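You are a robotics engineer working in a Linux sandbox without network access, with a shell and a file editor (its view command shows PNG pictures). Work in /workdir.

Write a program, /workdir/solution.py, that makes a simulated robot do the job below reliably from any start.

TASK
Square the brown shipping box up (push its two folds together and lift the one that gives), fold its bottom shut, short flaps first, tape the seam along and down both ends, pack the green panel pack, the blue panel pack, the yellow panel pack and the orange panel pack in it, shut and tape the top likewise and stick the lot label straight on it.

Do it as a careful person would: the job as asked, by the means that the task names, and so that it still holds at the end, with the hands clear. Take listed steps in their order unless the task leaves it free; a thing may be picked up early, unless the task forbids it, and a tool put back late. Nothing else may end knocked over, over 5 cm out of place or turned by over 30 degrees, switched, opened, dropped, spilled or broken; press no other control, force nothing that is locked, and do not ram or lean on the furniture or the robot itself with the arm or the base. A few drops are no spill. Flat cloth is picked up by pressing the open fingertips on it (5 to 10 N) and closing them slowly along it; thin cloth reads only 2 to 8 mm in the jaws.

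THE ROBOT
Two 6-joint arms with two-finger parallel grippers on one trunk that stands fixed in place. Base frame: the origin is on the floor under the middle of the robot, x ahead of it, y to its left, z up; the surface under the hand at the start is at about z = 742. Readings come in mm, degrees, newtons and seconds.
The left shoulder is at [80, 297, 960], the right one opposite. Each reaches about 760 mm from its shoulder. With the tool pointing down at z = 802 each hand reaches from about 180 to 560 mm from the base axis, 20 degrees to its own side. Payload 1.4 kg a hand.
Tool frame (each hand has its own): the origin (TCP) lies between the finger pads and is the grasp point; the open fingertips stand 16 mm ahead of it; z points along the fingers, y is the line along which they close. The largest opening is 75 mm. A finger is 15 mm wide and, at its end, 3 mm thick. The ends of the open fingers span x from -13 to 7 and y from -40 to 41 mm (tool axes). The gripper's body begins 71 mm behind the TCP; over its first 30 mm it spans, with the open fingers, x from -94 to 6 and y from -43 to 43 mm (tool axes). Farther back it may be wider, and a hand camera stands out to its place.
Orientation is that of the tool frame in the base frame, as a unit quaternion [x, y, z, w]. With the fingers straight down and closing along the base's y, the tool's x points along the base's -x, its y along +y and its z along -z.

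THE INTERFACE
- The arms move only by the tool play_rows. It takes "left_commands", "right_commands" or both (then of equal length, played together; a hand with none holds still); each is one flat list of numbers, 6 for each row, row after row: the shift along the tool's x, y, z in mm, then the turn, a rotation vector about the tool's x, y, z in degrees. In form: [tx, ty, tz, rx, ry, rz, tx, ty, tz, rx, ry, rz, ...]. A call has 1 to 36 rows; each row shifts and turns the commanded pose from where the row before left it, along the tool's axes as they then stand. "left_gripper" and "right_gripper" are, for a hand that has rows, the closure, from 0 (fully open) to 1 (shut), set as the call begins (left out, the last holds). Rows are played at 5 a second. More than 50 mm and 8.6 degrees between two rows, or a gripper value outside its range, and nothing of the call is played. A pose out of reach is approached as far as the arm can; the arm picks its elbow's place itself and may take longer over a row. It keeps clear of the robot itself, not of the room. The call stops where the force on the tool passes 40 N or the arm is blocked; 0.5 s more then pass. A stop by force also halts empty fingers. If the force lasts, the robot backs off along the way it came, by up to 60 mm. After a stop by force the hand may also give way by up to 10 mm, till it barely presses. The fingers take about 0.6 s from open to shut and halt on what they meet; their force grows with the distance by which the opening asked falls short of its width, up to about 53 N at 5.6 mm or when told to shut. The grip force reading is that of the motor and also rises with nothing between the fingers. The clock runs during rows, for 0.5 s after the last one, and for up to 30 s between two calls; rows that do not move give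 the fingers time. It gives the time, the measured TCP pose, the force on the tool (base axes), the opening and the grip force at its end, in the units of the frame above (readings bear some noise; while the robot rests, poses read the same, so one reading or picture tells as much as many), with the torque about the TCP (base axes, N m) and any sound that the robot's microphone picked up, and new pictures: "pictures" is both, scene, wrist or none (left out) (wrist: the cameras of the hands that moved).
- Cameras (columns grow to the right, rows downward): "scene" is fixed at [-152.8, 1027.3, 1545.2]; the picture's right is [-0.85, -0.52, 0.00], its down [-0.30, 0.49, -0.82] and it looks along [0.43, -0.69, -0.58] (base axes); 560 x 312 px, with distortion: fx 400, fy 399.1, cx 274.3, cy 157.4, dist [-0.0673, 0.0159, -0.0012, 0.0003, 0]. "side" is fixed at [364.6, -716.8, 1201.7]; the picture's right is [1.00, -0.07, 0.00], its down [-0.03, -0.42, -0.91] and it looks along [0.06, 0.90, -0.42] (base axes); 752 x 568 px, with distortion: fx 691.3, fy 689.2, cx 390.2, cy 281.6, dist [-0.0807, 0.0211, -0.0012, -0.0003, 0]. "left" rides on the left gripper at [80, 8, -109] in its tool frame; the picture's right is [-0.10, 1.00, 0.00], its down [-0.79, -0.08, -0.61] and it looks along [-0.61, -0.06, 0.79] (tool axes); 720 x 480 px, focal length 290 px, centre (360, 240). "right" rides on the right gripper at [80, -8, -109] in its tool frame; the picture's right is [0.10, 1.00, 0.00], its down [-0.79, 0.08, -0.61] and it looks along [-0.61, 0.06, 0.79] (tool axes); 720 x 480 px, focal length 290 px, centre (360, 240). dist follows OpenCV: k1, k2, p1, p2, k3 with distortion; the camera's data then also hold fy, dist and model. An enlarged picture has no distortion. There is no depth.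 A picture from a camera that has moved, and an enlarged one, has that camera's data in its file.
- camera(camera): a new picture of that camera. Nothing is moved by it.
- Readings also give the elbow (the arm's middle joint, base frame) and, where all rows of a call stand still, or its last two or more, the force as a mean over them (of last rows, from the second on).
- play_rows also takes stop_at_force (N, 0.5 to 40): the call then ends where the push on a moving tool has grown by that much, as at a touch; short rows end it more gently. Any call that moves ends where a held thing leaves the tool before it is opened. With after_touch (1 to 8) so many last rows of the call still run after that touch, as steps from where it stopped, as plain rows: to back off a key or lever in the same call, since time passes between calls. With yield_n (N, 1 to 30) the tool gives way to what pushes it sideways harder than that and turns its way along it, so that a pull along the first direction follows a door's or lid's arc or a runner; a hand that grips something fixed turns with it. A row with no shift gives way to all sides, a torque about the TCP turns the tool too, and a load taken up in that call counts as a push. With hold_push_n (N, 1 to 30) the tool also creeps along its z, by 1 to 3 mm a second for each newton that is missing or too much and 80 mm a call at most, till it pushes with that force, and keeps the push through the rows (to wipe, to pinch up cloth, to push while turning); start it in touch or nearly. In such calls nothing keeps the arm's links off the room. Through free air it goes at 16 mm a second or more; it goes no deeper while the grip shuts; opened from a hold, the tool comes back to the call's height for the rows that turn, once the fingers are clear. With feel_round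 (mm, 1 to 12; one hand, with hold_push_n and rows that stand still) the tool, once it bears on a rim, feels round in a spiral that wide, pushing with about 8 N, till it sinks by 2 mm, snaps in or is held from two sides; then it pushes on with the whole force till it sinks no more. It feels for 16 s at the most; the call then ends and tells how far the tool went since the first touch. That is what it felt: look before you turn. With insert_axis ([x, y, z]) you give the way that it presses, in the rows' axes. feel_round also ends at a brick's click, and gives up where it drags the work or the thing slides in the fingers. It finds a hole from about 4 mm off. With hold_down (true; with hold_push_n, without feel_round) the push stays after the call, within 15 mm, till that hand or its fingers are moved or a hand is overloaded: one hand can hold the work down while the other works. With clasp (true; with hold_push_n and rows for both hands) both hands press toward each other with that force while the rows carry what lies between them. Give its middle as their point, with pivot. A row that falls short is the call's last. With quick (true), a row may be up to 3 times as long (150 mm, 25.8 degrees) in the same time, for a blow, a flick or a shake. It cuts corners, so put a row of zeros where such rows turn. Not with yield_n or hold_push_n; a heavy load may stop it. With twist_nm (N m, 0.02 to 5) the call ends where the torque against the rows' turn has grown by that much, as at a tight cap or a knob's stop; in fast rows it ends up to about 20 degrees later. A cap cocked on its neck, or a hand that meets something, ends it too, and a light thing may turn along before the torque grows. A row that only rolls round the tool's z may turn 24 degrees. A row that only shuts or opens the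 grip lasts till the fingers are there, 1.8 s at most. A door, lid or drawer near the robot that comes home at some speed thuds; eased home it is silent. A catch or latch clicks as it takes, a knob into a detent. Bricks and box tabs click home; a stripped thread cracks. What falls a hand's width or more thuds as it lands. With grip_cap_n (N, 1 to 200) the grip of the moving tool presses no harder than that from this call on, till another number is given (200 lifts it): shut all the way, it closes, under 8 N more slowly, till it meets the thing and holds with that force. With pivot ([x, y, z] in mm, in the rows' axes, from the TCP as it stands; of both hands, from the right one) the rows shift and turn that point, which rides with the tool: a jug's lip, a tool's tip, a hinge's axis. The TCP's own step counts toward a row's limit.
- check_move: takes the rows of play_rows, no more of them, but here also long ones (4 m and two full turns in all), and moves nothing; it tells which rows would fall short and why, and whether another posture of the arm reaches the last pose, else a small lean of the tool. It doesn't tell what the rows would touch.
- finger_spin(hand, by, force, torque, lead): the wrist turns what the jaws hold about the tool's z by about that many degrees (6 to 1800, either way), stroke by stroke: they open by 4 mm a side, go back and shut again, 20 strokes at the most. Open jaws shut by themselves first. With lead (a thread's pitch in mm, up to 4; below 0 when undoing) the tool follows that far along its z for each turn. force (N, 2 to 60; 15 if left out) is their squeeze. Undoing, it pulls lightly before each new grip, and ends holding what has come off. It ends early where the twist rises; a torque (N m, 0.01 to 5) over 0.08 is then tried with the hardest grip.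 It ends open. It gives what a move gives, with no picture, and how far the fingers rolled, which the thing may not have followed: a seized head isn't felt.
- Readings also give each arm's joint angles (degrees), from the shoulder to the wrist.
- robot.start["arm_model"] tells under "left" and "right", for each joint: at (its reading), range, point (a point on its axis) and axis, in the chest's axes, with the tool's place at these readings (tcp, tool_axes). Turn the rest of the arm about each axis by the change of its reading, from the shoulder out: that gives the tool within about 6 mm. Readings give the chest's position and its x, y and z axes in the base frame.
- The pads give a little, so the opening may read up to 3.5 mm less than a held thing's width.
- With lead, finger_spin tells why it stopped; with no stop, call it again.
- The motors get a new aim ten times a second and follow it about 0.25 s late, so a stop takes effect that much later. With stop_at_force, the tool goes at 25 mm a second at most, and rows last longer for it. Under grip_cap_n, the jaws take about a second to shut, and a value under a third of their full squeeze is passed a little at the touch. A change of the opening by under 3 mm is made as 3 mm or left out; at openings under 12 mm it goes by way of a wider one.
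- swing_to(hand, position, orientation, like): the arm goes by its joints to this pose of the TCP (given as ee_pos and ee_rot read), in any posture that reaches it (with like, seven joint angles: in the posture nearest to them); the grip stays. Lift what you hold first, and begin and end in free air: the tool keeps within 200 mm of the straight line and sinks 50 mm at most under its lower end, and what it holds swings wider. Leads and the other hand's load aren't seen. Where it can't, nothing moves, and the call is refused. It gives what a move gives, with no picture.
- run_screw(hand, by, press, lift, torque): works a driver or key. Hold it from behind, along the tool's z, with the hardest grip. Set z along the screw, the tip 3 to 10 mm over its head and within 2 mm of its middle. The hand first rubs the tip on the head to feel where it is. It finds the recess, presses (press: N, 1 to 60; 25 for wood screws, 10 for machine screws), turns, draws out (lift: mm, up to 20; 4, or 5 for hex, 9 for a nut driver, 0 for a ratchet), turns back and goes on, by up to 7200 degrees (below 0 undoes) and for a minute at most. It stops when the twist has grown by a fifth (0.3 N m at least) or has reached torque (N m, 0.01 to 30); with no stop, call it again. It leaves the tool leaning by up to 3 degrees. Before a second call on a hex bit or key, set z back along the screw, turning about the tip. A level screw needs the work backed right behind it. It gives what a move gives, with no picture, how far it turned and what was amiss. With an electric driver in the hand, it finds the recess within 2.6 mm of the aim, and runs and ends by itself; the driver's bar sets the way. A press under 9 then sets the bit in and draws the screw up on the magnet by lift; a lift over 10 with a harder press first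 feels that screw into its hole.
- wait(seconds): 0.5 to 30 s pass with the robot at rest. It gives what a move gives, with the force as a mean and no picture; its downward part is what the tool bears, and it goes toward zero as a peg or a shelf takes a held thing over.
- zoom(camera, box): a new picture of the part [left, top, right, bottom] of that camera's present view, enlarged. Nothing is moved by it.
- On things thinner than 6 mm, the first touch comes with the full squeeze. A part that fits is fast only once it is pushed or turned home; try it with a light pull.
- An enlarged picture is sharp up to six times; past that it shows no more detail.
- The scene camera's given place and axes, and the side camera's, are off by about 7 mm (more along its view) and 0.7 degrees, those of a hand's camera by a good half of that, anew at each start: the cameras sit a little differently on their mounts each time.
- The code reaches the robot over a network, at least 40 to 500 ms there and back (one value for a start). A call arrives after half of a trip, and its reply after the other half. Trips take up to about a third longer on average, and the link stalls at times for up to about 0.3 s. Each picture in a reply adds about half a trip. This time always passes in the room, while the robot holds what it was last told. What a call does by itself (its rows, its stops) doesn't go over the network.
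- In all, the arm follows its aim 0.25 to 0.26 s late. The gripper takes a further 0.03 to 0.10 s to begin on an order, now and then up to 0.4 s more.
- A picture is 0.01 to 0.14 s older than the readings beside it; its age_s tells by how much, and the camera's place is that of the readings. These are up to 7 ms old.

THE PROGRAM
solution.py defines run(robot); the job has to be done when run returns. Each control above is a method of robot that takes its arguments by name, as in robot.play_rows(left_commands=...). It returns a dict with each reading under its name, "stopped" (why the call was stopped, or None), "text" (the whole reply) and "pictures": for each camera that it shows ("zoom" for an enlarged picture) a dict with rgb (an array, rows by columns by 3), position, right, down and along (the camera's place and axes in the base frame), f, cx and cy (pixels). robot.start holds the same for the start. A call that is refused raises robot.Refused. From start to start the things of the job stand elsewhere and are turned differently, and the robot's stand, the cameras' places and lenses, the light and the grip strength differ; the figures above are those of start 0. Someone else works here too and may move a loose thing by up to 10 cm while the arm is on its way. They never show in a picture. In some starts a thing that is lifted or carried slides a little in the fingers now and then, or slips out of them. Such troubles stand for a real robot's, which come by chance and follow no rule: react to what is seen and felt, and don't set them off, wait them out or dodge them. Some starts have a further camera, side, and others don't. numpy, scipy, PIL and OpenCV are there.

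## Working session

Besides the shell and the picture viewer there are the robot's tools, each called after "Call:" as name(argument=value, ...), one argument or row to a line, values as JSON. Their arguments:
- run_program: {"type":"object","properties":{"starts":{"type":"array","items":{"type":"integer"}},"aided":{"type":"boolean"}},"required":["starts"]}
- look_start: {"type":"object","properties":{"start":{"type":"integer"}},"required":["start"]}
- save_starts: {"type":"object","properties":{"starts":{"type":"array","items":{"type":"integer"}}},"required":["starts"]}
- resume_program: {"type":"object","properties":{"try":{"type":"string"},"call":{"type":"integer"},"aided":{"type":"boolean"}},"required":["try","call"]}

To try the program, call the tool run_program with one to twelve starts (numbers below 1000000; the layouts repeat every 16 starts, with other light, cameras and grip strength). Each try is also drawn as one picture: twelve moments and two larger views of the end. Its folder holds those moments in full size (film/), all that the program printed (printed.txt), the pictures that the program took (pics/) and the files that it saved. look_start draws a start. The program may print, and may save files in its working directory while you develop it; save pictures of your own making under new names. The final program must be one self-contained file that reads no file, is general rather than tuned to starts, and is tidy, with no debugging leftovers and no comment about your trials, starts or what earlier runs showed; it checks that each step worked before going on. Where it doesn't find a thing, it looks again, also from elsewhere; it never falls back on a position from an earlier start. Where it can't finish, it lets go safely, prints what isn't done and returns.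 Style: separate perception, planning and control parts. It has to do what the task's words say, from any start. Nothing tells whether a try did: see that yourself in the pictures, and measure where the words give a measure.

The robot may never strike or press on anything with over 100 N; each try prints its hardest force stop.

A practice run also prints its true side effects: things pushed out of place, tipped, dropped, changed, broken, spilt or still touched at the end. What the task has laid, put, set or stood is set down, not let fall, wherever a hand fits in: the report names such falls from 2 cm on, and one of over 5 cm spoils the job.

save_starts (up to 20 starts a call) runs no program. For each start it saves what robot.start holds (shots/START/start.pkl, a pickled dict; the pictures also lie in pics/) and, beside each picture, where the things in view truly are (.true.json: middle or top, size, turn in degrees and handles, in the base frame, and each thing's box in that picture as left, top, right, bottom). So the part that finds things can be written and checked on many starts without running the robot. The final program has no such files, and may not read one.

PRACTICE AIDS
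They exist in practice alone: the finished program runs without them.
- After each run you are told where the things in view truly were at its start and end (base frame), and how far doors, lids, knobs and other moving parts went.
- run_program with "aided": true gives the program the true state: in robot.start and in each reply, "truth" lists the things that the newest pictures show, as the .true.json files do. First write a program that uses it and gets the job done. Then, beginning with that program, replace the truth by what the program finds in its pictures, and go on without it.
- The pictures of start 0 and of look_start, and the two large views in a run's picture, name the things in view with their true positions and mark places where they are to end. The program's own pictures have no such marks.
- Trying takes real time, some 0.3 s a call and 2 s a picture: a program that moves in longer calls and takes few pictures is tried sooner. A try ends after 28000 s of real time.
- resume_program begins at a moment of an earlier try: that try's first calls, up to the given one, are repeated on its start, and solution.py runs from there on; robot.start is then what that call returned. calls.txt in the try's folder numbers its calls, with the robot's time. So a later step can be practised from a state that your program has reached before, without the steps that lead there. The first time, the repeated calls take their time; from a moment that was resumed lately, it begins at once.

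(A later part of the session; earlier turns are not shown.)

```bash
cd /workdir && cat src/65_planner.py
```

```text
# ======================================================================================
# Planning: choosing places, grips and attitudes
# ======================================================================================

AMPLE = 20.0        # a rating, in mm to spare, that needs no bettering
GUN_LIFT = 145.0
PACK_OPENING, GUN_OPENING = 58.0, 60.0
HANDLING = {'tape gun': (GUN_OPENING, 200), **dict.fromkeys(PACK_COLOURS, (PACK_OPENING, 12))}     # opening and grip force
LOOSE_GRIP = 10     # a force that lets the gun swivel between the fingers


class Motion:
    """One hand's waypoints, with its opening and what it holds."""

    def __init__(self, hand, steps, opening=0, load=None):
        self.hand, self.steps, self.opening, self.load = hand, [as_step(step) for step in steps], opening, load


def best(options, rating, enough=AMPLE):
    """The first option that rates well enough, else the best, and its rating; `rating(option, floor)` may give up at the floor."""
    choice, top = None, -np.inf
    for option in options:
        score = rating(option, top)
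        if score > top:
            choice, top = option, score
        if top >= enough:
            break
    return choice, top


def need(choice, score, what, least=-3):
    if score < least:
        raise Setback('there is no room or reach to ' + what)
    return choice


def moved_much(before, after, distance=10, angle=6):
    return (before.gap(after) > vec(distance, angle)).any()


def facing_robot(x, y):
    """The box's pose at a place, turned so that both hands can clasp its ends."""
    return flat_pose((x, y, MAT_Z), -90 + y / 7)


def footprint(pose, size, centre=(0, 0, 0)):
    """Low spheres that cover a rectangle on the table."""
    xs, ys = (np.linspace(-1, 1, int(length / 28) + 1) * (length / 2 - 16) for length in size[:2])
    return np.array([(*(pose @ (centre[0] + x, centre[1] + y, 0))[:2], TABLE_Z + 30, 24) for x in xs for y in ys])


class Planner:
    """Chooses among the ways to do a piece of work by their reach and clearance."""

    def __init__(self, arms, scene):
        self.arms, self.scene = arms, scene
        self.missed = []        # the tool poses of grips that have failed

    def space(self, *without, spheres=None):
        return Space(self.scene.blocks(*without), spheres)

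    def spheres(self, motion, step):
        arm = self.arms[motion.hand]
        return Body(arm, motion.opening, motion.load and motion.load.spheres).spheres(arm.angles_for(step.pose)[0])

    def swept(self, motions):
        return np.vstack([self.spheres(motion, step) for motion in motions for step in motion.steps])

    def rate(self, motion, floor=-np.inf, space=None, touched=None):
        """What a motion has to spare in reach and clearance; near the fingertips it may come close to what it touches."""
        score = AMPLE
        for step in motion.steps:
            score = min(score, 3 * self.arms[motion.hand].angles_for(step.pose, step.forces(motion.load))[1])
            if score <= floor:
                return score
        for step, surface in zip(motion.steps, touched or itertools.repeat(None)) if space else ():
            spheres = self.spheres(motion, step)
            gaps = space.arm_gaps(spheres)
            if surface:
                from_tip = np.linalg.norm(spheres[:, :3] - step.pose @ step.at, axis=1)
                gaps = np.minimum(gaps, surface.gaps(spheres) + np.maximum(0, 25 - .3 * from_tip))
            score = min(score, gaps.min())
            if score <= floor:
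                break
        return score

    def choose(self, motions, space, touched=None):
        return best(motions, partial(self.rate, space=space, touched=touched))

    def over_table(self, *without):
        """The obstacles for a hand that works right down at the table top."""
        return Space(self.scene.blocks(*without)[1:])

    def in_the_way(self, spheres):
        low = spheres[spheres[:, 2] - spheres[:, 3] < GUN_Z + 45]
        return [name for name in MOVABLE
                if name in self.scene and self.scene[name].pose and Space(self.scene[name].blocks()).gaps(low).min() < 5]

    # ---- looking

    def viewpoint(self, hand, point, bearing, space, distance=340, steepness=48):
        """A tool pose whose camera sees a point in the free part of its picture, looking about along this bearing."""
        def pose(turned, tilted, nearer, roll):
            ray = level(bearing + turned) * cosd(steepness + tilted) - EZ * sind(steepness + tilted)
            R = axes(ray, level(bearing + turned + 90)) @ turn(EZ, roll) @ turn(EX, -20)
            return Pose(point - ray * distance * (1 - nearer / 100), R) @ self.arms[hand].mount().inv()
        changes = sorted(itertools.product((0, 20, -20, 40, -40, 65, -65), (0, -10, 10, -20), (0, 15), (0, 30, -30, 60, -60)),
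                         key=lambda change: np.abs(change) @ (1, 2, 1.5, .6))
        motion = need(*self.choose((Motion(hand, [pose(*change)], WIDEST) for change in changes), space), 'look at the work', 5)
        return motion.steps[0].pose

    # ---- the box

    def roll(self, tube, spot, hand, space, first=0):
        pitches = sorted(range(94, 131, 3), key=lambda pitch: abs(pitch - 113))
        return self.choose((Motion(hand, rolling_path(tube, spot, hand, pitch)[first:], CLASP_OPENING) for pitch in pitches), space)

    def flip(self, box, spot, hand, space):
        options = itertools.product((130, 150, 110), (180, 160, 200, 140), (118, 105, 131, 144, 157, 92))
        return self.choose((Motion(hand, flipping_path(box, spot, hand, *option)) for option in options), space)

    def shove(self, box, spot, hand, space):
        options = itertools.product((180, 150, 210), (92, 270, 110, 250))
        return self.choose((Motion(hand, shoving_path(box, spot, hand, *option)) for option in options), space)

    def align(self, tube, goal, hand, space):
        return self.choose((Motion(hand, aligning_path(tube, goal, hand, pitch), WIDEST) for pitch in (140, 125, 155, 170)), space)

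    def spin(self, box, goal, hand, space, ends=False):
        way = np.sign(wrap(goal.yaw - box.yaw))
        stations = [box.blend(at_height(goal, box.p[2]), part) for part in (0, 0, 0, .25, .5, .75, 1, 1, 1)]
        presses = [(0, 22), (0, 0)] + [(1, 0)] * 5 + [(0, 0), (0, 22)]
        normal = unit(wall_push(stations[4], hand, way, ends, DOWN, 1).push)
        motions = (Motion(hand, [wall_push(at, hand, way, ends, R, *press) for at, press in zip(stations, presses)])
                   for R in attitudes(normal, (45, 30, 10), (0, 25, -25, 45, -45)))
        return self.choose(motions, space, [Space(standing_box(box.p[2], 90, 90).blocks(at)) for at in stations])

    def both(self, way, start, goal, *without, **options):
        """Both hands' motions in moving the box, and their joint rating."""
        motions, scores = zip(*(way(start, goal, hand, self.space('box', *without), **options) for hand in HANDS))
        return list(motions), min(scores)

    def work_at(self, spot):
        """The main motions of all the work on the standing box at this spot."""
        motions = self.both(self.flip, spot, spot, *MOVABLE)[0] + self.both(self.roll, spot, spot, *MOVABLE, first=8)[0]
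        for rim in (UPTURNED_RIM, UPRIGHT_RIM):
            box, turned = at_height(spot, rim), flat_pose(at_height(spot, rim).p, TAPING_YAW)
            motions += [Motion(hand, [short_flap(box, hand, -30, 55), short_flap(box, hand, 160, 45, 4.5), long_flap(box, hand, -10, 0, 95),
                                      long_flap(box, hand, -10), long_flap(box, hand, 20, 9), long_flap(box, hand, 90, 7)]) for hand in HANDS]
            steps = [stroke[-1] for stroke in taping_strokes(turned, WORK_GRIP).values()]
            motions.append(Motion('right', steps, 22, Load(self.scene['tape gun'], WORK_GRIP)))
        load = Load(pack('blue'), Pose((-4, 0, -4), DOWN))
        slots = [(x, y, MAT_Z + 7 + 40 * layer) for x, y, layer in PACK_SLOTS]
        return motions + [self.packing(box, HANDS[k // 2], load, slot)[0] for k, slot in enumerate(slots)]

    def work_spot(self):
        """Where the box is to stand for all the work on it, and the room that this work takes, as spheres."""
        space, plans = self.space('box', *MOVABLE), []
        for x, y in itertools.product((395, 380, 410, 425), (-20, 0, -40, 20, -55)):
            spot = facing_robot(x, y)
            motions = self.work_at(spot)
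            room = np.vstack([self.swept(motions), (x, y, TABLE_Z + 30, np.hypot(HALF_LENGTH, HALF_WIDTH) + 15)])
            score = min(self.scene.inset([spot.p]) - 80, *(self.rate(motion, space=space) for motion in motions))
            plans.append((score - 1.5 * len(self.in_the_way(room)), spot, room))
        score, spot, room = max(plans, key=lambda plan: plan[0])
        return need(spot, score, 'work on the box', -15), room

    def squaring(self, flat, goal, shift, spot, floor=-np.inf):
        """The rating of squaring the box up after drawing it to a goal, and the room that this takes."""
        tube, strokes = goal @ Pose(EX * shift), squaring_strokes(goal, shift)
        motions = [Motion(hand, path[::-8], HOOK_OPENING * (hand == 'right')) for stroke in strokes.values() for hand, path in stroke.items()]
        motions += [Motion(hand, [fold_pinch(goal, 2, 0, 12)[hand], fold_pinch(goal, 30, 16)[hand]]) for hand in HANDS]
        motions += [Motion(hand, dragging_path(flat, goal, hand)[3:6:2]) for hand in HANDS if goal is not flat]
        space = self.over_table('box', *MOVABLE)
        lying = footprint(goal, *sleeve().bulk[0])
        score = min(self.scene.inset(lying) + 25, AMPLE if goal is flat else space.gaps(lying).min() + 15)
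        for motion in motions:
            score = min(score, self.rate(motion, floor, space)) if score > floor else score
        if score <= floor:
            return score, None
        rolls, rolling = self.both(self.roll, tube, spot, *MOVABLE)
        room = [self.swept(motions + rolls), footprint(tube, *sleeve(90).bulk[0])]
        if goal is not flat:
            passed = np.vstack([footprint(flat.blend(goal, part), *sleeve().bulk[0]) for part in (.35, .7, 1)])
            room.append(passed[Space(sleeve().blocks(flat.moved(EZ * 22))).gaps(passed) > -20])
        return min(score, rolling), np.vstack(room)

    def squaring_plan(self, flat, spot, may_drag):
        """Where to draw the flat box, how far to shift it as it opens, and the room needed."""
        options = [(flat, shift) for shift in (0, 30, 60, 90, 120)]
        for x, y, shift in itertools.product((400, 420, 440, 460), range(30, -151, -30), (0, 50, 100)) if may_drag else ():
            options.append((facing_robot(x, y) @ Pose(-EX * shift), shift))

        def cost(goal, shift):
            return abs(shift) / 60 + (0 if goal is flat else 3 + flat.gap(goal)[0] / 60)

        def rating(option, floor):
            score, room = self.squaring(flat, *option, spot, floor + cost(*option)) if 12 - cost(*option) > floor else (floor, None)
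            return floor if room is None else min(score, 12) - cost(*option) - 3 * len(self.in_the_way(room))
        (goal, shift), _ = best(sorted(options, key=lambda option: cost(*option)), rating)
        return goal, shift, self.squaring(flat, goal, shift, spot)[1]

    def rolling_start(self, tube, spot):
        """Where to shove the lying sleeve so that it can be stood up from there."""
        def rating(goal, floor):
            lying = footprint(goal, *sleeve(90).bulk[0])
            score = min(self.both(self.roll, goal, spot, *MOVABLE)[1], self.over_table('box', *MOVABLE).gaps(lying).min() + 15, 10)
            cost = tube.gap(goal)[0] / 25
            return min(score, self.both(self.align, tube, goal, *MOVABLE)[1]) - cost if score - cost > floor else floor
        return best((facing_robot(x, y) for x in (425, 400, 450) for y in range(30, -121, -30)), rating)[0]

    def steadying(self, box, load):
        """Where the left fingertips hold the box down beside the seam while the gun passes."""
        strokes = taping_strokes(box, load.grip)
        passing = Motion('right', strokes['over'][-1:] + strokes['along'][:-1] + strokes['down'][1::5] + strokes['down'][2:3] + strokes['cut'][-1:], 22, load)
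        spots = [box @ (x, 58, 1.5) for x in (-40, 0, 40)]
        motions = (Motion('left', [touch(spot - R[:, 2] * 22, -EZ, R, 0, 8), touch(spot, -EZ, R), touch(spot, -EZ, R, 18)])
                   for spot in spots for R in attitudes(-box.R[:, 1]) + attitudes(box.R[:, 0]))
        top = Space(standing_box(box.p[2], 90, 90).blocks(box))
        return self.choose(motions, self.space('box', spheres=self.swept([passing])), [top] * 3)

    # ---- loose things

    def gripping(self, thing, pose, hand, grip, floor=-np.inf):
        """The rating of a grip on a thing that lies at this pose."""
        tool, lift = pose @ grip, GUN_LIFT if grip is WORK_GRIP else 55 * (grip.p[2] < 55)
        return self.rate(Motion(hand, [tool, withdrawn(tool, lift)], HANDLING[thing.name][0]), floor, self.over_table(thing.name))

    def opening(self, thing, tool):
        """How wide there is room to open the fingers round a thing."""
        space, least = self.over_table(thing.name), HANDLING[thing.name][0]
        return best((least + 14, least + 7, least), lambda mm, _: space.gaps(placed_spheres(tool, hand_spheres(mm))).min(), 6)[0]

    def hover(self, hand, tool, heights):
        """A pose above this one, at the first of these heights that is well in reach."""
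        return best((withdrawn(tool, height) for height in heights), lambda pose, _: self.rate(Motion(hand, [pose])))[0]

    def way_back(self, hand, load):
        """The place that a held thing was taken from, or a nearer one if it cannot be set down there."""
        source = load.thing.source
        return best((source.moved(-outward(hand, source.p) * nearer) for nearer in (0, 30, 60, 90)),
                    lambda place, _: self.rate(Motion(hand, [place @ load.grip, withdrawn(place @ load.grip, 55)])), -10)[0]

    def carry_grip(self, gun, *places):
        """The most upright grip that takes the gun from where it lies to these places, and its rating."""
        def rating(grip, floor):
            ratings = [self.gripping(gun, pose, 'right', squared(grip), floor) for pose in places]
            return min(self.gripping(gun, gun.pose, 'right', grip, floor), 10 if grip.R[1, 2] == 0 else -3, *ratings)
        return best(gun_grips(gun), rating, 10)

    def fetching_grip(self, gun):
        """A slanting grip on a gun that lies far out or leans on something, and its rating."""
        space = Space(self.scene.blocks(gun.name) + gun.blocks()[2:])

        def rating(grip, floor):
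            return self.rate(Motion('right', [gun.pose @ grip, withdrawn(gun.pose @ grip, 55)], GUN_OPENING), floor, space)
        return best((grip.moved((-back, 0, 6)) for back in (0, 30) for grip in gun_grips(gun, (0, .3, .55), (0, .47, .8))), rating, 3)

    def fetching(self, gun, tool):
        """The shift that draws the gripped gun nearer and clear of other things."""
        space = self.over_table(gun.name)

        def rating(shift, floor):
            spheres = placed_spheres(gun.source.moved(shift), gun.spheres)
            return min(space.gaps(spheres).min(), self.scene.inset(spheres), self.rate(Motion('right', [tool.moved(shift)]), floor, space))
        return best((turn(EZ, aside) @ outward('right', tool.p) * -100 for aside in (0, 35, -35, 70, -70, 95, -95)), rating, 10)[0]

    def toppling(self, gun):
        """The fingertips' motion that tips a standing gun over, onto its plate if that side is free, and its rating."""
        space, roll = self.over_table(gun.name), gun.pose @ (110, 0, 58)

        def push(way):
            motions = (Motion('right', pushing_path(roll - way * 35, way, 65, R)) for R in attitudes(way, (5, 30), (0, 20, -20, 35, -35)))
            motion, score = self.choose(motions, space)
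            return motion, min(score, space.gaps(placed_spheres(gun.pose.moved(way * 50), gun.spheres)).min() + 20)
        return max((push(side * gun.pose.R[:, 1]) for side in (-1, 1)), key=lambda plan: min(plan[1], 0))

    def pack_grip(self, thing, hand, tilts):
        """The best grip on a lying pack, among those that have not failed where it lies, and its rating."""
        grips = [grip for grip in pack_grips(thing, hand, tilts)
                 if not upended(thing) and all(moved_much(thing.pose @ grip, tool) for tool in self.missed)]
        rating = partial(self.gripping, thing, thing.pose, hand)
        grip, _ = best(grips, lambda grip, _: rating(grip) - 12 * np.linalg.norm(grip.R[:2, 2]))
        return grip, rating(grip) if grip else -np.inf

    def freeing(self, thing, hand):
        """A place near a hemmed-in or upended pack where it can be gripped, and the fingertips' motion that pushes it there."""
        space = self.over_table(thing.name)

        def nudge(way, distance):
            goal = thing.pose @ Pose(way * distance)
            motions = (Motion(hand, nudging_path(thing, way, distance, R)) for R in attitudes(goal.R @ way, (5, 30), (0, 20, -20, 35, -35)))
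            return goal, *self.choose(motions, space, [Space(thing.blocks(at)) for at in [thing.pose] * 2 + [goal] * 3])

        def rating(option, floor):
            way = [thing.pose @ Pose(np.multiply(*option) * part) for part in (.3, .65, 1)]
            passed = np.vstack([placed_spheres(pose, thing.spheres) for pose in way])
            score = min(self.scene.inset(passed) - 10, space.gaps(passed).min() + 10)
            grips = pack_grips(thing, hand, ANY_TILT) if score > floor else ()
            score = min(score, best(grips, partial(self.gripping, thing, way[-1], hand), 5)[1])
            return min(score, nudge(*option)[2] + 4) if score > floor else score
        options = ((way, distance) for distance in ((80,) if upended(thing) else (30, 60, 90, 130)) for way in (EY, -EY, EX, -EX))
        return nudge(*need(*best(options, rating, 5), 'push the %s clear' % title(thing.name), -5))[:2]

    def packing(self, box, hand, load, slot):
        for apex in (215, 320, 600):
            motion, score = self.choose((Motion(hand, packing_path(box, hand, load, slot, tilt, apex), 46, load) for tilt in (15, 22, 30, 38)), None)
            if score > 3:
                break
        return motion, score

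    def parking(self, thing, hand, grips, room, bearings):
        """The nearest place outside the room where a thing can lie, turned from the arm's line by one of these bearings."""
        for other in (self.scene[name] for name in MOVABLE if name in self.scene and name != thing.name):
            if other.pose:
                room = np.vstack([room, placed_spheres(other.pose, np.column_stack([cuboid((24, 56, 0)), [30] * 8]))])
        room = room[room[:, 2] - room[:, 3] < GUN_Z + 50]
        space, poses = Space(self.scene.blocks(thing.name)[1:], room), []
        for x, y, bearing in itertools.product(range(180, 620, 20), range(140, 760, 20), bearings):
            place = vec(x, y * SIDE[hand], thing.z)
            poses.append(flat_pose(place, heading(outward(hand, place)) + bearing))

        def rating(pose, floor):
            spheres = placed_spheres(pose, thing.spheres)
            score = self.scene.inset(spheres) - 10
            score = min(score, space.gaps(spheres).min()) if score > floor else score
            for grip in grips:
                score = min(score, self.gripping(thing, pose, hand, grip, floor)) if score > floor else score
            return score
        poses.sort(key=lambda pose: vec(1, .5) @ thing.source.gap(pose))
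        return need(*best(poses, rating), 'put the %s aside' % title(thing.name), 0)

    # ---- the label

    def label_place(self, box, grip):
        """Where on the box's top, lengthwise beside the seam, and at what pitch the left hand can lay the label."""
        top, others = Space(self.scene['box'].blocks()), self.space('box')

        def rating(option, floor):
            over, *_, laid = label_lowering(*option)
            ways = [laid @ flat_pose((0, 0, 0), yaw) @ grip for yaw in (-6, 6)] + [over @ grip] + label_leaving(laid @ grip)[1:]
            return self.rate(Motion('left', ways), floor, others, [top] * 3)
        return best(itertools.product([box @ flat_pose((0, y, 3), yaw) for y in (37, -37) for yaw in (-90, 90)], (24, 30, 36, 42)), rating, 11)

    def label_pinch(self, label, box):
        """The bearing, the way round and the tilt with which the left hand pinches the label's free end."""
        space, feeder = self.space('lot label'), Space(label.blocks()[:1])

        def rating(option, floor):
            path = peeling_path(label.pose, label_grip(*option))
            score = self.rate(Motion('left', path, LABEL_OPENING), floor, space, [feeder] * len(path))
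            return min(score, self.label_place(box, label_grip(*option[:2]))[1]) if score > floor else score
        options = itertools.product((0, 15, -15, 30, -30, 45, -45), (-1, 1), (18, 24, 30, 36))
        return best(sorted(options, key=lambda option: abs(option[0]) + 8 * option[1] + 2 * option[2]), rating, 11)

    def dabbing(self, place, left_arm):
        """The right hand's attitude for pressing the label on while the left hand still holds it."""
        top, space = Space(self.scene['box'].blocks()), self.space('box', spheres=left_arm)
        return best(attitudes(-place.R[:, 1], (20, 35, 50)), lambda R, floor: self.rate(Motion('right', label_dab(place, R, 25)[:3]), floor, space, [top] * 3))
```

```bash
cd /workdir && tail -45 runs/121_start227/calls.txt | cut -c1-220; ls runs/121_start227/pics | tail -40
```

```text
286 686.8 s play_rows
287 687.6 s play_rows
288 689.0 s play_rows
289 689.8 s play_rows
290 691.1 s play_rows
291 691.9 s play_rows
292 694.8 s play_rows
293 697.9 s play_rows
294 698.7 s play_rows
295 700.9 s play_rows
296 701.7 s play_rows
297 702.6 s play_rows
298 704.0 s play_rows
299 704.8 s play_rows
300 705.6 s play_rows
301 707.7 s play_rows
302 708.5 s play_rows
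303 710.6 s play_rows
304 712.5 s play_rows
305 715.9 s play_rows
306 716.8 s play_rows
307 717.7 s swing_to
308 720.7 s play_rows
309 722.2 s play_rows
310 723.0 s play_rows
311 726.5 s play_rows
312 727.3 s play_rows
313 728.9 s play_rows
314 729.7 s play_rows
315 731.3 s play_rows
316 732.1 s play_rows
317 734.4 s play_rows
318 735.2 s play_rows
319 737.5 s play_rows
320 738.4 s play_rows
321 739.6 s play_rows
322 740.6 s play_rows
323 741.9 s play_rows
324 742.7 s play_rows
325 745.1 s play_rows
326 746.7 s play_rows
327 748.3 s play_rows
328 750.0 s play_rows
329 751.8 s play_rows
330 753.7 s play_rows
316_right.json
316_right.png
320_left.json
320_left.png
322_right.json
322_right.png
324_left.json
324_left.png
326_right.json
326_right.png
328_left.json
328_left.png
331_right.json
331_right.png
333_left.json
333_left.png
335_right.json
335_right.png
338_left.json
338_left.png
346_left.json
346_left.png
350_right.json
350_right.png
354_left.json
354_left.png
357_right.json
357_right.png
359_left.json
359_left.png
361_right.json
361_right.png
363_left.json
363_left.png
365_right.json
365_right.png
367_left.json
367_left.png
369_right.json
369_right.png
```

```bash
cd /workdir && cat src/80_worker.py; grep -n "def pack_grips" -A32 src/55_strokes.py; grep -n "def nudging_path" -B12 -A16 src/55_strokes.py
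```

```text
# ======================================================================================
# Control: looking, picking up and setting down
# ======================================================================================

ATTEMPTS = 6


class Worker:
    """The robot's basic skills."""

    def __init__(self, robot):
        self.rig, self.scene = Rig(robot), Scene()
        self.plan = Planner(self.rig.arms, self.scene)

    def persist(self, action, *arguments):
        """Does something, backing off and starting anew after each setback."""
        for attempt in range(ATTEMPTS):
            try:
                if attempt:
                    self.recover()
                return action(*arguments)
            except Setback as setback:
                if attempt == ATTEMPTS - 1:
                    raise
                print('Trying again: %s.' % setback)

    def recover(self):
        """Takes the hands off whatever they touch, and sets a pack or the gun back where it was taken from."""
        rig, paths = self.rig, {}
        for hand in HANDS:
            tool = rig.tool(hand)
            ways = [tool.moved(EZ * up - tool.R[:, 2] * back) for up, back in ((15, 35), (35, 10), (0, 35), (0, 15), (0, 0))]
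            motions = [Motion(hand, [way], rig.opening(hand), rig.loads[hand]) for way in ways]
            paths[hand] = [tool] + self.plan.choose(motions, self.plan.space(spheres=rig.spheres(OTHER[hand])))[0].steps
        rig.follow(paths, step=10)
        for hand, load in rig.loads.items():
            if load and load.thing.name in MOVABLE:
                if rig.opening(hand) < 12:
                    rig.loads[hand] = None
                else:
                    self.set_down(hand, self.plan.way_back(hand, load))

    def go(self, hand, goal, opening=None, then=()):
        """Takes a hand to a pose; the other hand first makes way for that and for the waypoints that follow."""
        rig, other = self.rig, OTHER[hand]
        there = self.plan.swept([Motion(hand, [goal, *then], WIDEST, rig.loads[hand])])
        pressing = rig.last[other] and rig.last[other].push.any()
        if not pressing and not rig.loads[other] and apart(there, rig.spheres(other)) < (30 if then else 5):
            rig.travel(other, self.rest_pose(other), self.scene.blocks())
        rig.travel(hand, goal, self.scene.blocks(), opening)

    def rest_pose(self, hand):
        return self.rig.arms[hand].pose_at(vec(*SURVEY_POSTURES[0]))

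    def perform(self, motions, step=10):
        """Brings both hands to the box and leads them through their motions together."""
        for motion in motions:
            self.go(motion.hand, motion.steps[0], motion.opening)
        self.confirm_box()
        self.rig.follow({motion.hand: motion.steps[1:] for motion in motions}, step=step)

    # ---- looking

    def look_around(self, aside=0, ahead=0):
        """Views of the whole table from both hands, turned aside and pitched ahead by these angles."""
        rig, views = self.rig, []
        for posture in np.array(SURVEY_POSTURES, float) - (aside, 0, 0, ahead, 0, aside):
            for hand in HANDS:
                pose = rig.arms[hand].forward(posture)
                space = self.plan.space(spheres=rig.spheres(OTHER[hand]))
                if not rig.loads[hand] and self.plan.rate(Motion(hand, [pose], WIDEST), space=space) > -30 \
                        and space.clearance(rig.body(hand, WIDEST), posture) > 10:
                    rig.travel(hand, rig.arms[hand].pose_at(posture), self.scene.blocks(), WIDEST)
                    views += rig.look(hand)
        return views

    def note(self, name, views):
        """Updates a thing's place from these views; gives the thing if they show it."""
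        found = recognise(self.scene[name], views, self.scene) if views else None
        if not found:
            return None
        thing, sighting = found
        thing.joints = sighting.joints
        return self.scene.put(thing, at_height(sighting.pose, thing.z))

    def find(self, name, views=()):
        """Finds a thing in these views, or else by looking around from several places."""
        thing, further = self.note(name, views), []
        for angles in ((0, 0), (25, 0), (10, 22)):
            if not thing:
                further += self.look_around(*angles)
                thing = self.note(name, further)
        if not thing and name == 'tape gun':
            thing = find_leaning_gun(further, self.scene)
        if not thing:
            raise Setback('the %s is not to be seen' % title(name))
        return thing

    def face(self, hand, point, bearing, *standoff):
        """Points a hand's camera at a place."""
        space = self.plan.space(spheres=self.rig.spheres(OTHER[hand]))
        self.go(hand, self.plan.viewpoint(hand, point, bearing, space, *standoff), WIDEST)

    def watch_box(self, bearings=(-60, 60)):
        """Views of the box from each free hand."""
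        middle = self.scene['box'].blocks()[0].pose.p
        hands = [hand for hand in HANDS if not self.rig.loads[hand]]
        for hand in hands:
            self.face(hand, middle, bearings[HANDS.index(hand)])
        return self.rig.look(*hands)

    def see_box(self, form=None, pose=None):
        """Looks at the box, which is expected to have this form and pose."""
        self.scene.put(form or self.scene['box'], pose or self.scene['box'].pose)
        return self.find('box', self.watch_box())

    def confirm_box(self):
        """A last look from where the hands are, to make sure that the box and the things round it are where they expect them."""
        box, views = self.scene['box'], self.rig.look(*HANDS)
        sighting = fit_shape(Shape(box.shape.layers, box.joints, box.shape.spreads, tolerance=7), views, box.pose)
        if sighting.share < .5 or sighting.sound() and moved_much(box.pose, sighting.pose, 18, 8):
            self.note('box', views)
            raise Setback('the box has moved')
        if self.keep_track(views):
            raise Setback('something has been moved')

    def keep_track(self, views):
        """Notes the packs and the gun where these views show them shifted; tells whether any is."""
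        things = [thing for name, thing in self.scene.items() if name in MOVABLE and thing.pose]
        places = [(thing, moved_to(thing, views, self.scene)) for thing in things]
        return any([self.scene.put(thing, place) for thing, place in places if place])

    # ---- picking up and setting down

    def locate(self, name):
        return self.scene[name] if self.scene[name].pose else self.find(name)

    def take(self, hand, name, choose_grip, force=None):
        """Grips a thing where a last look from above finds it, and lifts it; gives the tool's pose at the grip."""
        rig, thing, (opening, usual_force) = self.rig, self.locate(name), HANDLING[name]
        for _ in range(ATTEMPTS):
            grip, expected, rest = choose_grip(thing), thing.pose, thing.rest
            above = self.plan.hover(hand, expected @ grip, (75, 55))
            self.go(hand, above, opening)
            views = rig.look(hand)
            thing = self.find(name, views)
            if thing.rest != rest:
                raise Setback('the %s is %s' % (title(name), thing.rest))
            if not self.keep_track(views) and not moved_much(expected, thing.pose) and not moved_much(above, rig.target(hand)):
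                break
        else:
            raise Setback('the %s does not stay put' % title(name))
        tool = thing.pose @ grip
        self.plan.missed.append(tool)
        rig.move(hand, withdrawn(tool, 38), step=12, openings={hand: self.plan.opening(thing, tool)})
        rig.settle(hand)
        rig.shift(hand, tool.p - withdrawn(tool, 38).p, step=9)
        rig.settle(hand, goal=tool)
        rig.grip(hand, 0, 5, grip_cap_n=force or usual_force)
        if abs(rig.opening(hand) - thing.size[1]) > 8 or rig.tool(hand).gap(tool)[0] > 10:
            rig.grip(hand, opening, grip_cap_n=200)
            rig.move(hand, above)
            self.note(name, rig.look(hand))
            raise Setback('the grip on the %s missed' % title(name))
        self.plan.missed.pop()
        rig.loads[hand] = Load(thing, grip if name in PACK_COLOURS else squared(grip))
        thing.source, thing.pose = thing.pose, None
        self.check_load(hand)
        rig.move(hand, withdrawn(tool, 55), step=9)
        return tool

    def check_load(self, hand):
        """Notes how the held thing lies between the fingers; tells whether it is seen to sit properly."""
        rig, load = self.rig, self.rig.loads[hand]
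        grip = seen_grip(load.thing, load.grip, *rig.look(hand))
        rig.loads[hand] = Load(load.thing, grip or load.grip)
        return bool(grip)

    def release(self, hand, opening):
        self.rig.last[hand], self.rig.loads[hand] = Step(self.rig.target(hand)), None
        self.rig.shift(hand, 0 * EZ)
        self.rig.grip(hand, opening, grip_cap_n=200)

    def set_down(self, hand, place):
        """Sets the held thing down on the table."""
        rig, thing = self.rig, self.rig.loads[hand].thing
        self.go(hand, self.plan.hover(hand, place @ rig.loads[hand].grip, (55,) if thing.name in PACK_COLOURS else (110, 80, 55)))
        self.check_load(hand)
        tool = place @ rig.loads[hand].grip
        rig.move(hand, tool.moved(EZ * 40), tool.moved(EZ * 8), step=10)
        rig.move(hand, tool.moved(-EZ), step=4)
        return self.let_lie(hand, thing, place)

    def let_lie(self, hand, thing, place):
        """Lets go of a thing that has come down at this place, and sees where it lies."""
        self.release(hand, HANDLING[thing.name][0])
        self.scene.put(thing, place)
        self.rig.move(hand, withdrawn(self.rig.target(hand), 56), step=15)
        return self.find(thing.name, self.rig.look(hand))


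269:def pack_grips(thing, hand, tilts):
270-    """Ways to hold a pack across its width, as tool poses in its frame; a tilt takes the fingers farther out or in."""
271-    out = outward(hand, thing.pose.p) @ thing.pose.R
272-    slopes = dict.fromkeys(tuple(np.clip(out * np.tan(np.radians(tilt)), (-1.2, -aside, 0), (1.2, aside, 0)))
273-                           for aside in (.2, .4) for tilt in tilts)
274-    return [Pose((way * 4, 0, -4), axes(slope - EZ, way * EX)) for slope in slopes for way in (1, -1)]
275-
276-
277-def upended(thing):
278-    return thing.size[2] > thing.size[0]
279-
280-
281-def pushing_path(point, normal, distance, R):
282-    """The shut fingertips' way down behind a point, on along a level direction and up again."""
283-    start, end = touch(point, normal, R, 0, 7), touch(point + normal * distance, normal, R, 0, 7)
284-    return [start.moved(EZ * 45), start, touch(point + normal * distance, normal, R, .7), end, end.moved(EZ * 45)]
285-
286-
287-def nudging_path(thing, way, distance, R):
288-    """A push along one of a pack's axes: low, so that it slides, or high to lay it flat."""
289-    depth = 20 if upended(thing) else thing.size[2] - 14
290-    return pushing_path(thing.pose @ (-way * thing.size / 2 - EZ * depth), thing.pose.R @ way, distance, R)
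291-
292-
293-def withdrawn(tool, height):
294-    """A tool pose raised in the plane of its fingers, so that they keep off what lies between them."""
295-    return tool.moved(height * (EZ - tool.R[:, 1] * tool.R[2, 1]))
296-
297-
298-def packing_path(box, hand, load, slot, tilt, apex):
299-    """The tool's way in between the upright flaps and down till the pack stands in its slot, leaning to an apex over the box's middle."""
300-    def holding(R, x, y, z):
301-        corners = (load.grip.inv() @ cuboid(*load.thing.bulk[0])) @ (box.R @ R).T
275-
276-
277-def upended(thing):
278-    return thing.size[2] > thing.size[0]
279-
280-
281-def pushing_path(point, normal, distance, R):
282-    """The shut fingertips' way down behind a point, on along a level direction and up again."""
283-    start, end = touch(point, normal, R, 0, 7), touch(point + normal * distance, normal, R, 0, 7)
284-    return [start.moved(EZ * 45), start, touch(point + normal * distance, normal, R, .7), end, end.moved(EZ * 45)]
285-
286-
287:def nudging_path(thing, way, distance, R):
288-    """A push along one of a pack's axes: low, so that it slides, or high to lay it flat."""
289-    depth = 20 if upended(thing) else thing.size[2] - 14
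290-    return pushing_path(thing.pose @ (-way * thing.size / 2 - EZ * depth), thing.pose.R @ way, distance, R)
291-
292-
293-def withdrawn(tool, height):
294-    """A tool pose raised in the plane of its fingers, so that they keep off what lies between them."""
295-    return tool.moved(height * (EZ - tool.R[:, 1] * tool.R[2, 1]))
296-
297-
298-def packing_path(box, hand, load, slot, tilt, apex):
299-    """The tool's way in between the upright flaps and down till the pack stands in its slot, leaning to an apex over the box's middle."""
300-    def holding(R, x, y, z):
301-        corners = (load.grip.inv() @ cuboid(*load.thing.bulk[0])) @ (box.R @ R).T
302-        return at_height(Pose(box @ (x, y, 0) - corners.mean(0), box.R @ R), z - corners[:, 2].min())
303-    (x, y, floor), inward, rim = slot, SIDE[hand] * EX, box.p[2]
```

```bash
cd /workdir && cat src/70_control.py; cat src/60_clearance.py
```

```text
# ======================================================================================
# Control: moving the hands
# ======================================================================================

ROWS_PER_CALL = 36


class Rig:
    """Moves the hands by their true poses and keeps the latest readings."""

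    def __init__(self, robot):
        self.robot, self.reading = robot, robot.start
        self.arms = {hand: Arm(hand) for hand in HANDS}
        self.aim = {hand: self.read_pose(hand) for hand in HANDS}
        self.last = dict.fromkeys(HANDS)
        self.loads = dict.fromkeys(HANDS)
        self.unsure = dict.fromkeys(HANDS, False)

    def read_pose(self, hand):
        return Pose(self.reading[hand + '_ee_pos'], Rotation.from_quat(self.reading[hand + '_ee_rot']).as_matrix())

    def angles(self, hand):
        return np.array(self.reading[hand + '_joint angles'])[[0, 1, 3, 4, 5, 6]]

    def asked(self, hand):
        return self.arms[hand].inverse(self.aim[hand])[0]

    def opening(self, hand):
        return self.reading[hand + '_width']

    def torques(self, hand):
        """Outside torques on the joints, from how far the motors trail their command."""
        return np.clip((self.angles(hand) - self.asked(hand)) / JOINT_GIVE, -3, 3)

    def tool(self, hand):
        """Where the tool truly is."""
        return self.arms[hand].correction(self.angles(hand), self.torques(hand)) @ self.read_pose(hand)

    def weight(self, hand):
        return Step(None).forces(self.loads[hand])

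    def target(self, hand):
        """The true pose that the present command stands for."""
        return self.last[hand].pose if self.last[hand] else self.arms[hand].pose_at(self.asked(hand), self.weight(hand))

    def angles_for(self, hand, goal):
        step = as_step(goal)
        return self.arms[hand].angles_for(step.pose, step.forces(self.loads[hand]))

    def look(self, *hands):
        """New pictures from these hands' cameras, once they have come to rest."""
        self.play({hand: [self.aim[hand]] for hand in hands}, pictures='wrist')
        return [View(self.reading['pictures'][hand], self.arms[hand], self.angles(hand), self.opening(hand), self.torques(hand),
                     Body(self.arms[OTHER[hand]], self.opening(OTHER[hand])).spheres(self.angles(OTHER[hand]))) for hand in hands]

    def call(self, control, **arguments):
        try:
            self.reading = getattr(self.robot, control)(**arguments)
        except self.robot.Refused as refusal:
            self.last = dict.fromkeys(HANDS)
            raise Setback('a move was refused (%s)' % refusal) from refusal

    def play(self, commands, openings=None, **options):
        """Plays commanded poses, one a row."""
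        count = max(map(len, commands.values()))
        commands = {hand: poses + poses[-1:] * (count - len(poses)) for hand, poses in commands.items()}
        for first in range(0, count, ROWS_PER_CALL):
            parts = {hand: [self.aim[hand]] + poses[first:first + ROWS_PER_CALL] for hand, poses in commands.items()}
            arguments = {hand + '_gripper': 1 - float(mm) / WIDEST for hand, mm in (openings or {}).items() if mm is not None}
            for hand, poses in parts.items():
                steps = [a.inv() @ b for a, b in zip(poses, poses[1:])]
                arguments[hand + '_commands'] = [float(x) for step in steps for x in (*step.p, *to_rotvec(step.R))]
            self.call('play_rows', **arguments, **options)
            self.aim.update({hand: poses[-1] for hand, poses in parts.items()})
            stopped = self.reading['stopped']
            if stopped or 'hand out of reach' in self.reading['text']:
                for hand, poses in parts.items():
                    self.doubt_aim(hand, stopped and self.aim_after_stop(hand, poses))
                    if re.search(hand + ' hand.*left the tool', stopped or ''):
                        self.loads[hand] = None
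                raise Setback('a move was ' + (stopped or 'out of reach').split(';')[0])

    def doubt_aim(self, hand, likely=None):
        """Takes the command to be this pose, or else the one that would hold the free arm where it is."""
        arm, q = self.arms[hand], self.angles(hand)
        self.aim[hand] = likely or arm.forward(q - JOINT_GIVE * arm.torques(q, self.weight(hand)))
        self.last[hand], self.unsure[hand] = None, True

    def aim_after_stop(self, hand, poses):
        """A touch leaves the command on the rows' line, as far along as the tool got; other stops leave it at the tool."""
        if 'now the measured one' in self.reading['stopped']:
            return self.read_pose(hand)
        named = re.search(r'row (\d+)', self.reading['stopped'])
        last = min(int(named.group(1)), len(poses) - 1) if named else len(poses) - 1
        first = max(last - 3, 0) if named else 0
        line = [poses[i].blend(poses[i + 1], part) for i in range(first, last) for part in np.linspace(0, 1, 11)]
        now = self.read_pose(hand)
        return min(line[::-1] or poses[:1], key=lambda pose: np.hypot(*(pose.gap(now) * vec(1, 3))))

    def resync(self, hand):
        """In free air: makes the robot's commanded pose the known one again."""
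        aim, self.unsure[hand] = self.aim[hand], False
        self.call('swing_to', hand=hand, position=aim.p.tolist(), orientation=Rotation.from_matrix(aim.R).as_quat().tolist(),
                  like=list(self.reading[hand + '_joint angles']))

    def follow(self, paths, openings=None, step=30, spin=6, rest=0, **options):
        """Leads the hands through their waypoints together, `step` mm and `spin` degrees a row at most."""
        at = {hand: self.last[hand] or Step(self.target(hand)) for hand in paths}
        drift = {hand: self.asked(hand) - self.angles_for(hand, at[hand])[0] for hand in paths}
        commands = {hand: [] for hand in paths}
        for i in range(max(map(len, paths.values()))):
            to = {hand: as_step(path[min(i, len(path) - 1)]) for hand, path in paths.items()}
            count = 1
            for hand in paths:
                now, then = (commands[hand] or [self.aim[hand]])[-1], self.arms[hand].forward(self.angles_for(hand, to[hand])[0])
                count = max(count, int(np.ceil(np.max(now.gap(then) / vec(step, spin)))))
            for hand in paths:
                for part in np.arange(1, count + 1) / count:
                    q = self.angles_for(hand, at[hand].blend(to[hand], part))[0] + drift[hand] * (1 - part) * (i == 0)
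                    commands[hand].append(self.arms[hand].command(q))
            at = to
        self.last.update(at)
        self.play({hand: poses + poses[-1:] * rest for hand, poses in commands.items()}, openings, **options)

    def move(self, hand, *waypoints, **options):
        self.follow({hand: waypoints}, **options)

    def shift(self, hand, by, **options):
        self.move(hand, self.target(hand).moved(by), **options)

    def grip(self, hand, opening, rows=3, **options):
        self.play({hand: [self.aim[hand]] * rows}, {hand: opening}, **options)

    def overshoot(self, hand):
        """How far the pressing point of the tool lies beyond its intended place, along its push."""
        step = self.last[hand]
        return (self.tool(hand) @ step.at - step.pose @ step.at) @ unit(step.push)

    def sweep(self, routes, openings=None, pace=1.0):
        """Leads the arms by their joints through lists of joint angles."""
        commands = {}
        for hand, route in routes.items():
            if self.unsure[hand]:
                self.resync(hand)
            arm = self.arms[hand]
            commands[hand], at, self.last[hand] = [], self.asked(hand), None
            for q in route:
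                probe = [arm.command(at + (q - at) * part) for part in np.linspace(0, 1, 21)]
                count = int(np.ceil(max(1, 20 * np.max([a.gap(b) / vec(42, 8) / pace for a, b in zip(probe, probe[1:])]))))
                commands[hand] += [arm.command(at + (q - at) * (k + 1) / count) for k in range(count)]
                commands[hand] += commands[hand][-1:] * (q is not route[-1])
                at = q
        self.play(commands, openings)

    def body(self, hand, opening=None):
        return Body(self.arms[hand], self.opening(hand) if opening is None else opening, self.loads[hand] and self.loads[hand].spheres)

    def spheres(self, hand):
        return self.body(hand).spheres(self.angles(hand))

    def travel(self, hand, goal, blocks, opening=None):
        """Takes a hand through free air to a pose, clear of the blocks and of the other arm."""
        arm, pose, space = self.arms[hand], as_step(goal).pose, Space(blocks, self.spheres(OTHER[hand]))
        if arm.angles_for(pose)[1] < -8:
            raise Setback('a place is out of the %s arm\'s reach' % hand)
        ends = arm.angles_for(self.target(hand))[0], arm.angles_for(pose)[0]
        before = self.opening(hand)
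        after = before if opening is None else opening
        tight = abs(after - before) > 8 and min(space.clearance(self.body(hand, max(before, after)), q) for q in ends) < 12
        if tight and after < before:
            self.grip(hand, after, 2)
        route = find_route(self.body(hand, min(before, after) if tight else max(before, after)), space, *ends)
        route = [q - JOINT_GIVE * arm.torques(q, self.weight(hand)) for q in route[:-1]] + [self.angles_for(hand, pose)[0]]
        self.sweep({hand: route}, None if tight else {hand: opening}, .7 if self.loads[hand] else 1)
        if self.tool(hand).gap(pose)[0] > 25:
            self.doubt_aim(hand)
            raise Setback('something holds the %s arm back' % hand)
        if tight and after > before:
            self.grip(hand, after, 2)

    def settle(self, hand, tolerance=1.0, goal=None):
        """Nudges a resting hand until it is truly where it was sent."""
        goal = goal or self.target(hand)
        for _ in range(2):
            tool, target = self.tool(hand), self.target(hand)
            if not tolerance < np.max(tool.gap(goal) / vec(1, .7)) < 10:
                break
            self.move(hand, Pose(target.p + goal.p - tool.p, goal.R @ tool.R.T @ target.R))


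# ======================================================================================
# Planning: clearance and free routes
# ======================================================================================

HAND_PART, UPPER_ARM_PART = slice(-18), slice(-7, None)       # of an arm's spheres


@lru_cache(maxsize=64)
def hand_spheres(opening):
    """The hand as spheres (x, y, z, radius) in the tool frame."""
    layers = ((12, (-9, 3), 4), (2, (-19, -8, 2), 5), (-12, (-31, -15, 0), 7), (-28, (-45, -24, -3), 9),
              (-44, (-60, -42, -23, -5), 11), (-58, (-76, -53, -30, -7), 13))
    fingers = [(x, side * (opening / 2 + .9 * r), z, r) for side in (-1, 1) for z, xs, r in layers for x in xs]
    body = [(x, y, -86, 19) for x in (-78, -55, -33, -10) for y in (-27, 0, 27)] + [(-44, 0, z, 34) for z in (-118, -142, -166)]
    camera = [(x, 0, -114, 10) for x in (10, 26, 42, 58)] + [(82, 0, -112, 22)]
    return np.array(fingers + body + camera, float)


class Body:
    """An arm with its hand, and with what that holds, as spheres."""

    def __init__(self, arm, opening, load=None):
        self.arm = arm
        self.hand = hand_spheres(opening) if load is None else np.vstack([hand_spheres(opening), load])
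        self.radii = np.r_[self.hand[:, 3], [36] * 4, [33] * 7, 56, [45] * 6]

    def centres(self, q):
        tool, points, directions = self.arm.chain(q + self.arm.errors[:6])
        wrist = tool @ (-HAND_OFFSET, 0, -HAND_LENGTH)
        forearm = turn(directions[2], np.degrees(np.arctan2(60, 245))) @ (points[3] - points[2]) * 245 / FOREARM
        return self.arm.errors[6:9] + np.vstack([
            tool @ self.hand[:, :3], wrist + np.outer((50, 72), unit(points[4] - wrist)),
            points[3] + np.outer((-10, 10), directions[3]), points[3] - np.outer(np.linspace(.12, 1, 7), forearm),
            points[1] + np.outer(np.linspace(0, 1, 7), points[2] - points[1])])

    def spheres(self, q):
        return np.column_stack([self.centres(q), self.radii])


def distances(spheres, others):
    return (cdist(spheres[:, :3], others[:, :3]) - others[:, 3]).min(1) - spheres[:, 3]


def apart(spheres, others):
    return distances(spheres, others).min()


class Space:
    """What a moving arm has to keep clear of: blocks, and spheres of the other arm."""

    def __init__(self, blocks, spheres=None):
        self.R, self.half = np.array([b.pose.R for b in blocks]), np.array([b.half for b in blocks])[:, None]
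        self.origin = np.array([b.pose.p @ b.pose.R for b in blocks])[:, None]
        self.spheres = spheres

    def gaps(self, spheres):
        """Each sphere's distance to the nearest obstacle."""
        out = np.abs(spheres[:, :3] @ self.R - self.origin) - self.half
        gaps = (np.linalg.norm(np.maximum(out, 0), axis=2) + np.minimum(out.max(2), 0)).min(0) - spheres[:, 3]
        return gaps if self.spheres is None else np.minimum(gaps, distances(spheres, self.spheres))

    def arm_gaps(self, spheres):
        """The same for an arm's spheres, whose hand also has to keep off its own upper arm."""
        gaps = self.gaps(spheres)
        gaps[HAND_PART] = np.minimum(gaps[HAND_PART], distances(spheres[HAND_PART], spheres[UPPER_ARM_PART]))
        return gaps

    def clearance(self, body, q):
        return self.arm_gaps(body.spheres(q)).min()


def find_route(body, space, start, goal):
    """Joint angles to pass, in straight joint moves, so as to get from start to goal with as wide a berth as there is."""
    for margin, widening in ((22, .25), (15, .08), (8, 0)):
        route = search_route(body, space, start, goal, margin, widening)
        if route:
            return route
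    raise Setback('there is no free way for the %s arm' % body.arm.hand)


def search_route(body, space, start, goal, margin, widening):
    """Grows routes from both ends, whose clearance widens with the distance from them up to a margin; None if they never meet."""
    ends = [(s[:, :3], space.arm_gaps(s) - 2) for s in (body.spheres(start), body.spheres(goal))]
    weights = vec(7, 7, 6, 4, 3, 2)       # rough mm per degree

    def free(q):
        spheres = body.spheres(q)
        needs = [gaps + widening * np.linalg.norm(spheres[:, :3] - centres, axis=1) for centres, gaps in ends]
        return (space.arm_gaps(spheres) >= np.minimum(np.minimum(*needs), margin)).all()

    def passable(a, b):
        count = int(np.linalg.norm((b - a) * weights) / 14) + 1
        order = np.argsort(np.arange(count) * .618 % 1)[::-1]
        return all(free(a + (b - a) * (k + .5) / count) for k in order)

    def shortened(route):
        if len(route) < 3:
            return route
        skip = next(k for k in range(len(route) - 1, 0, -1) if k == 1 or passable(route[0], route[k]))
        return route[:1] + shortened(route[skip:])

    if passable(start, goal):
        return [goal]
    random = np.random.default_rng(0)
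    trees = [[[start]], [[goal]]]
    for attempt in range(1500):
        grown, other = trees[attempt % 2], trees[1 - attempt % 2]
        spread = vec(15, 20, 20, 25, 25, 25) * random.uniform(.2, 1 + attempt / 200)
        aim = start + (goal - start) * random.random() + spread * random.normal(size=6)
        if attempt % 50 < 2:
            aim = body.arm.angles_for(body.arm.pose_at(grown[0][0]).moved(EZ * 90))[0]
        aim = np.clip(aim, *(JOINT_RANGE + (4, -4)).T)
        branch = min(grown, key=lambda b: np.linalg.norm((b[-1] - aim) * weights))
        new = branch[-1] + (aim - branch[-1]) / max(1, np.linalg.norm((aim - branch[-1]) * weights) / random.uniform(40, 200))
        if not (free(new) and passable(branch[-1], new)):
            continue
        grown.append(branch + [new])
        for meeting in (other[0], min(other, key=lambda b: np.linalg.norm((b[-1] - new) * weights))):
            if passable(new, meeting[-1]):
                route = grown[-1] + meeting[::-1]
                return shortened(route[::-1] if attempt % 2 else route)[1:]
    return None
```

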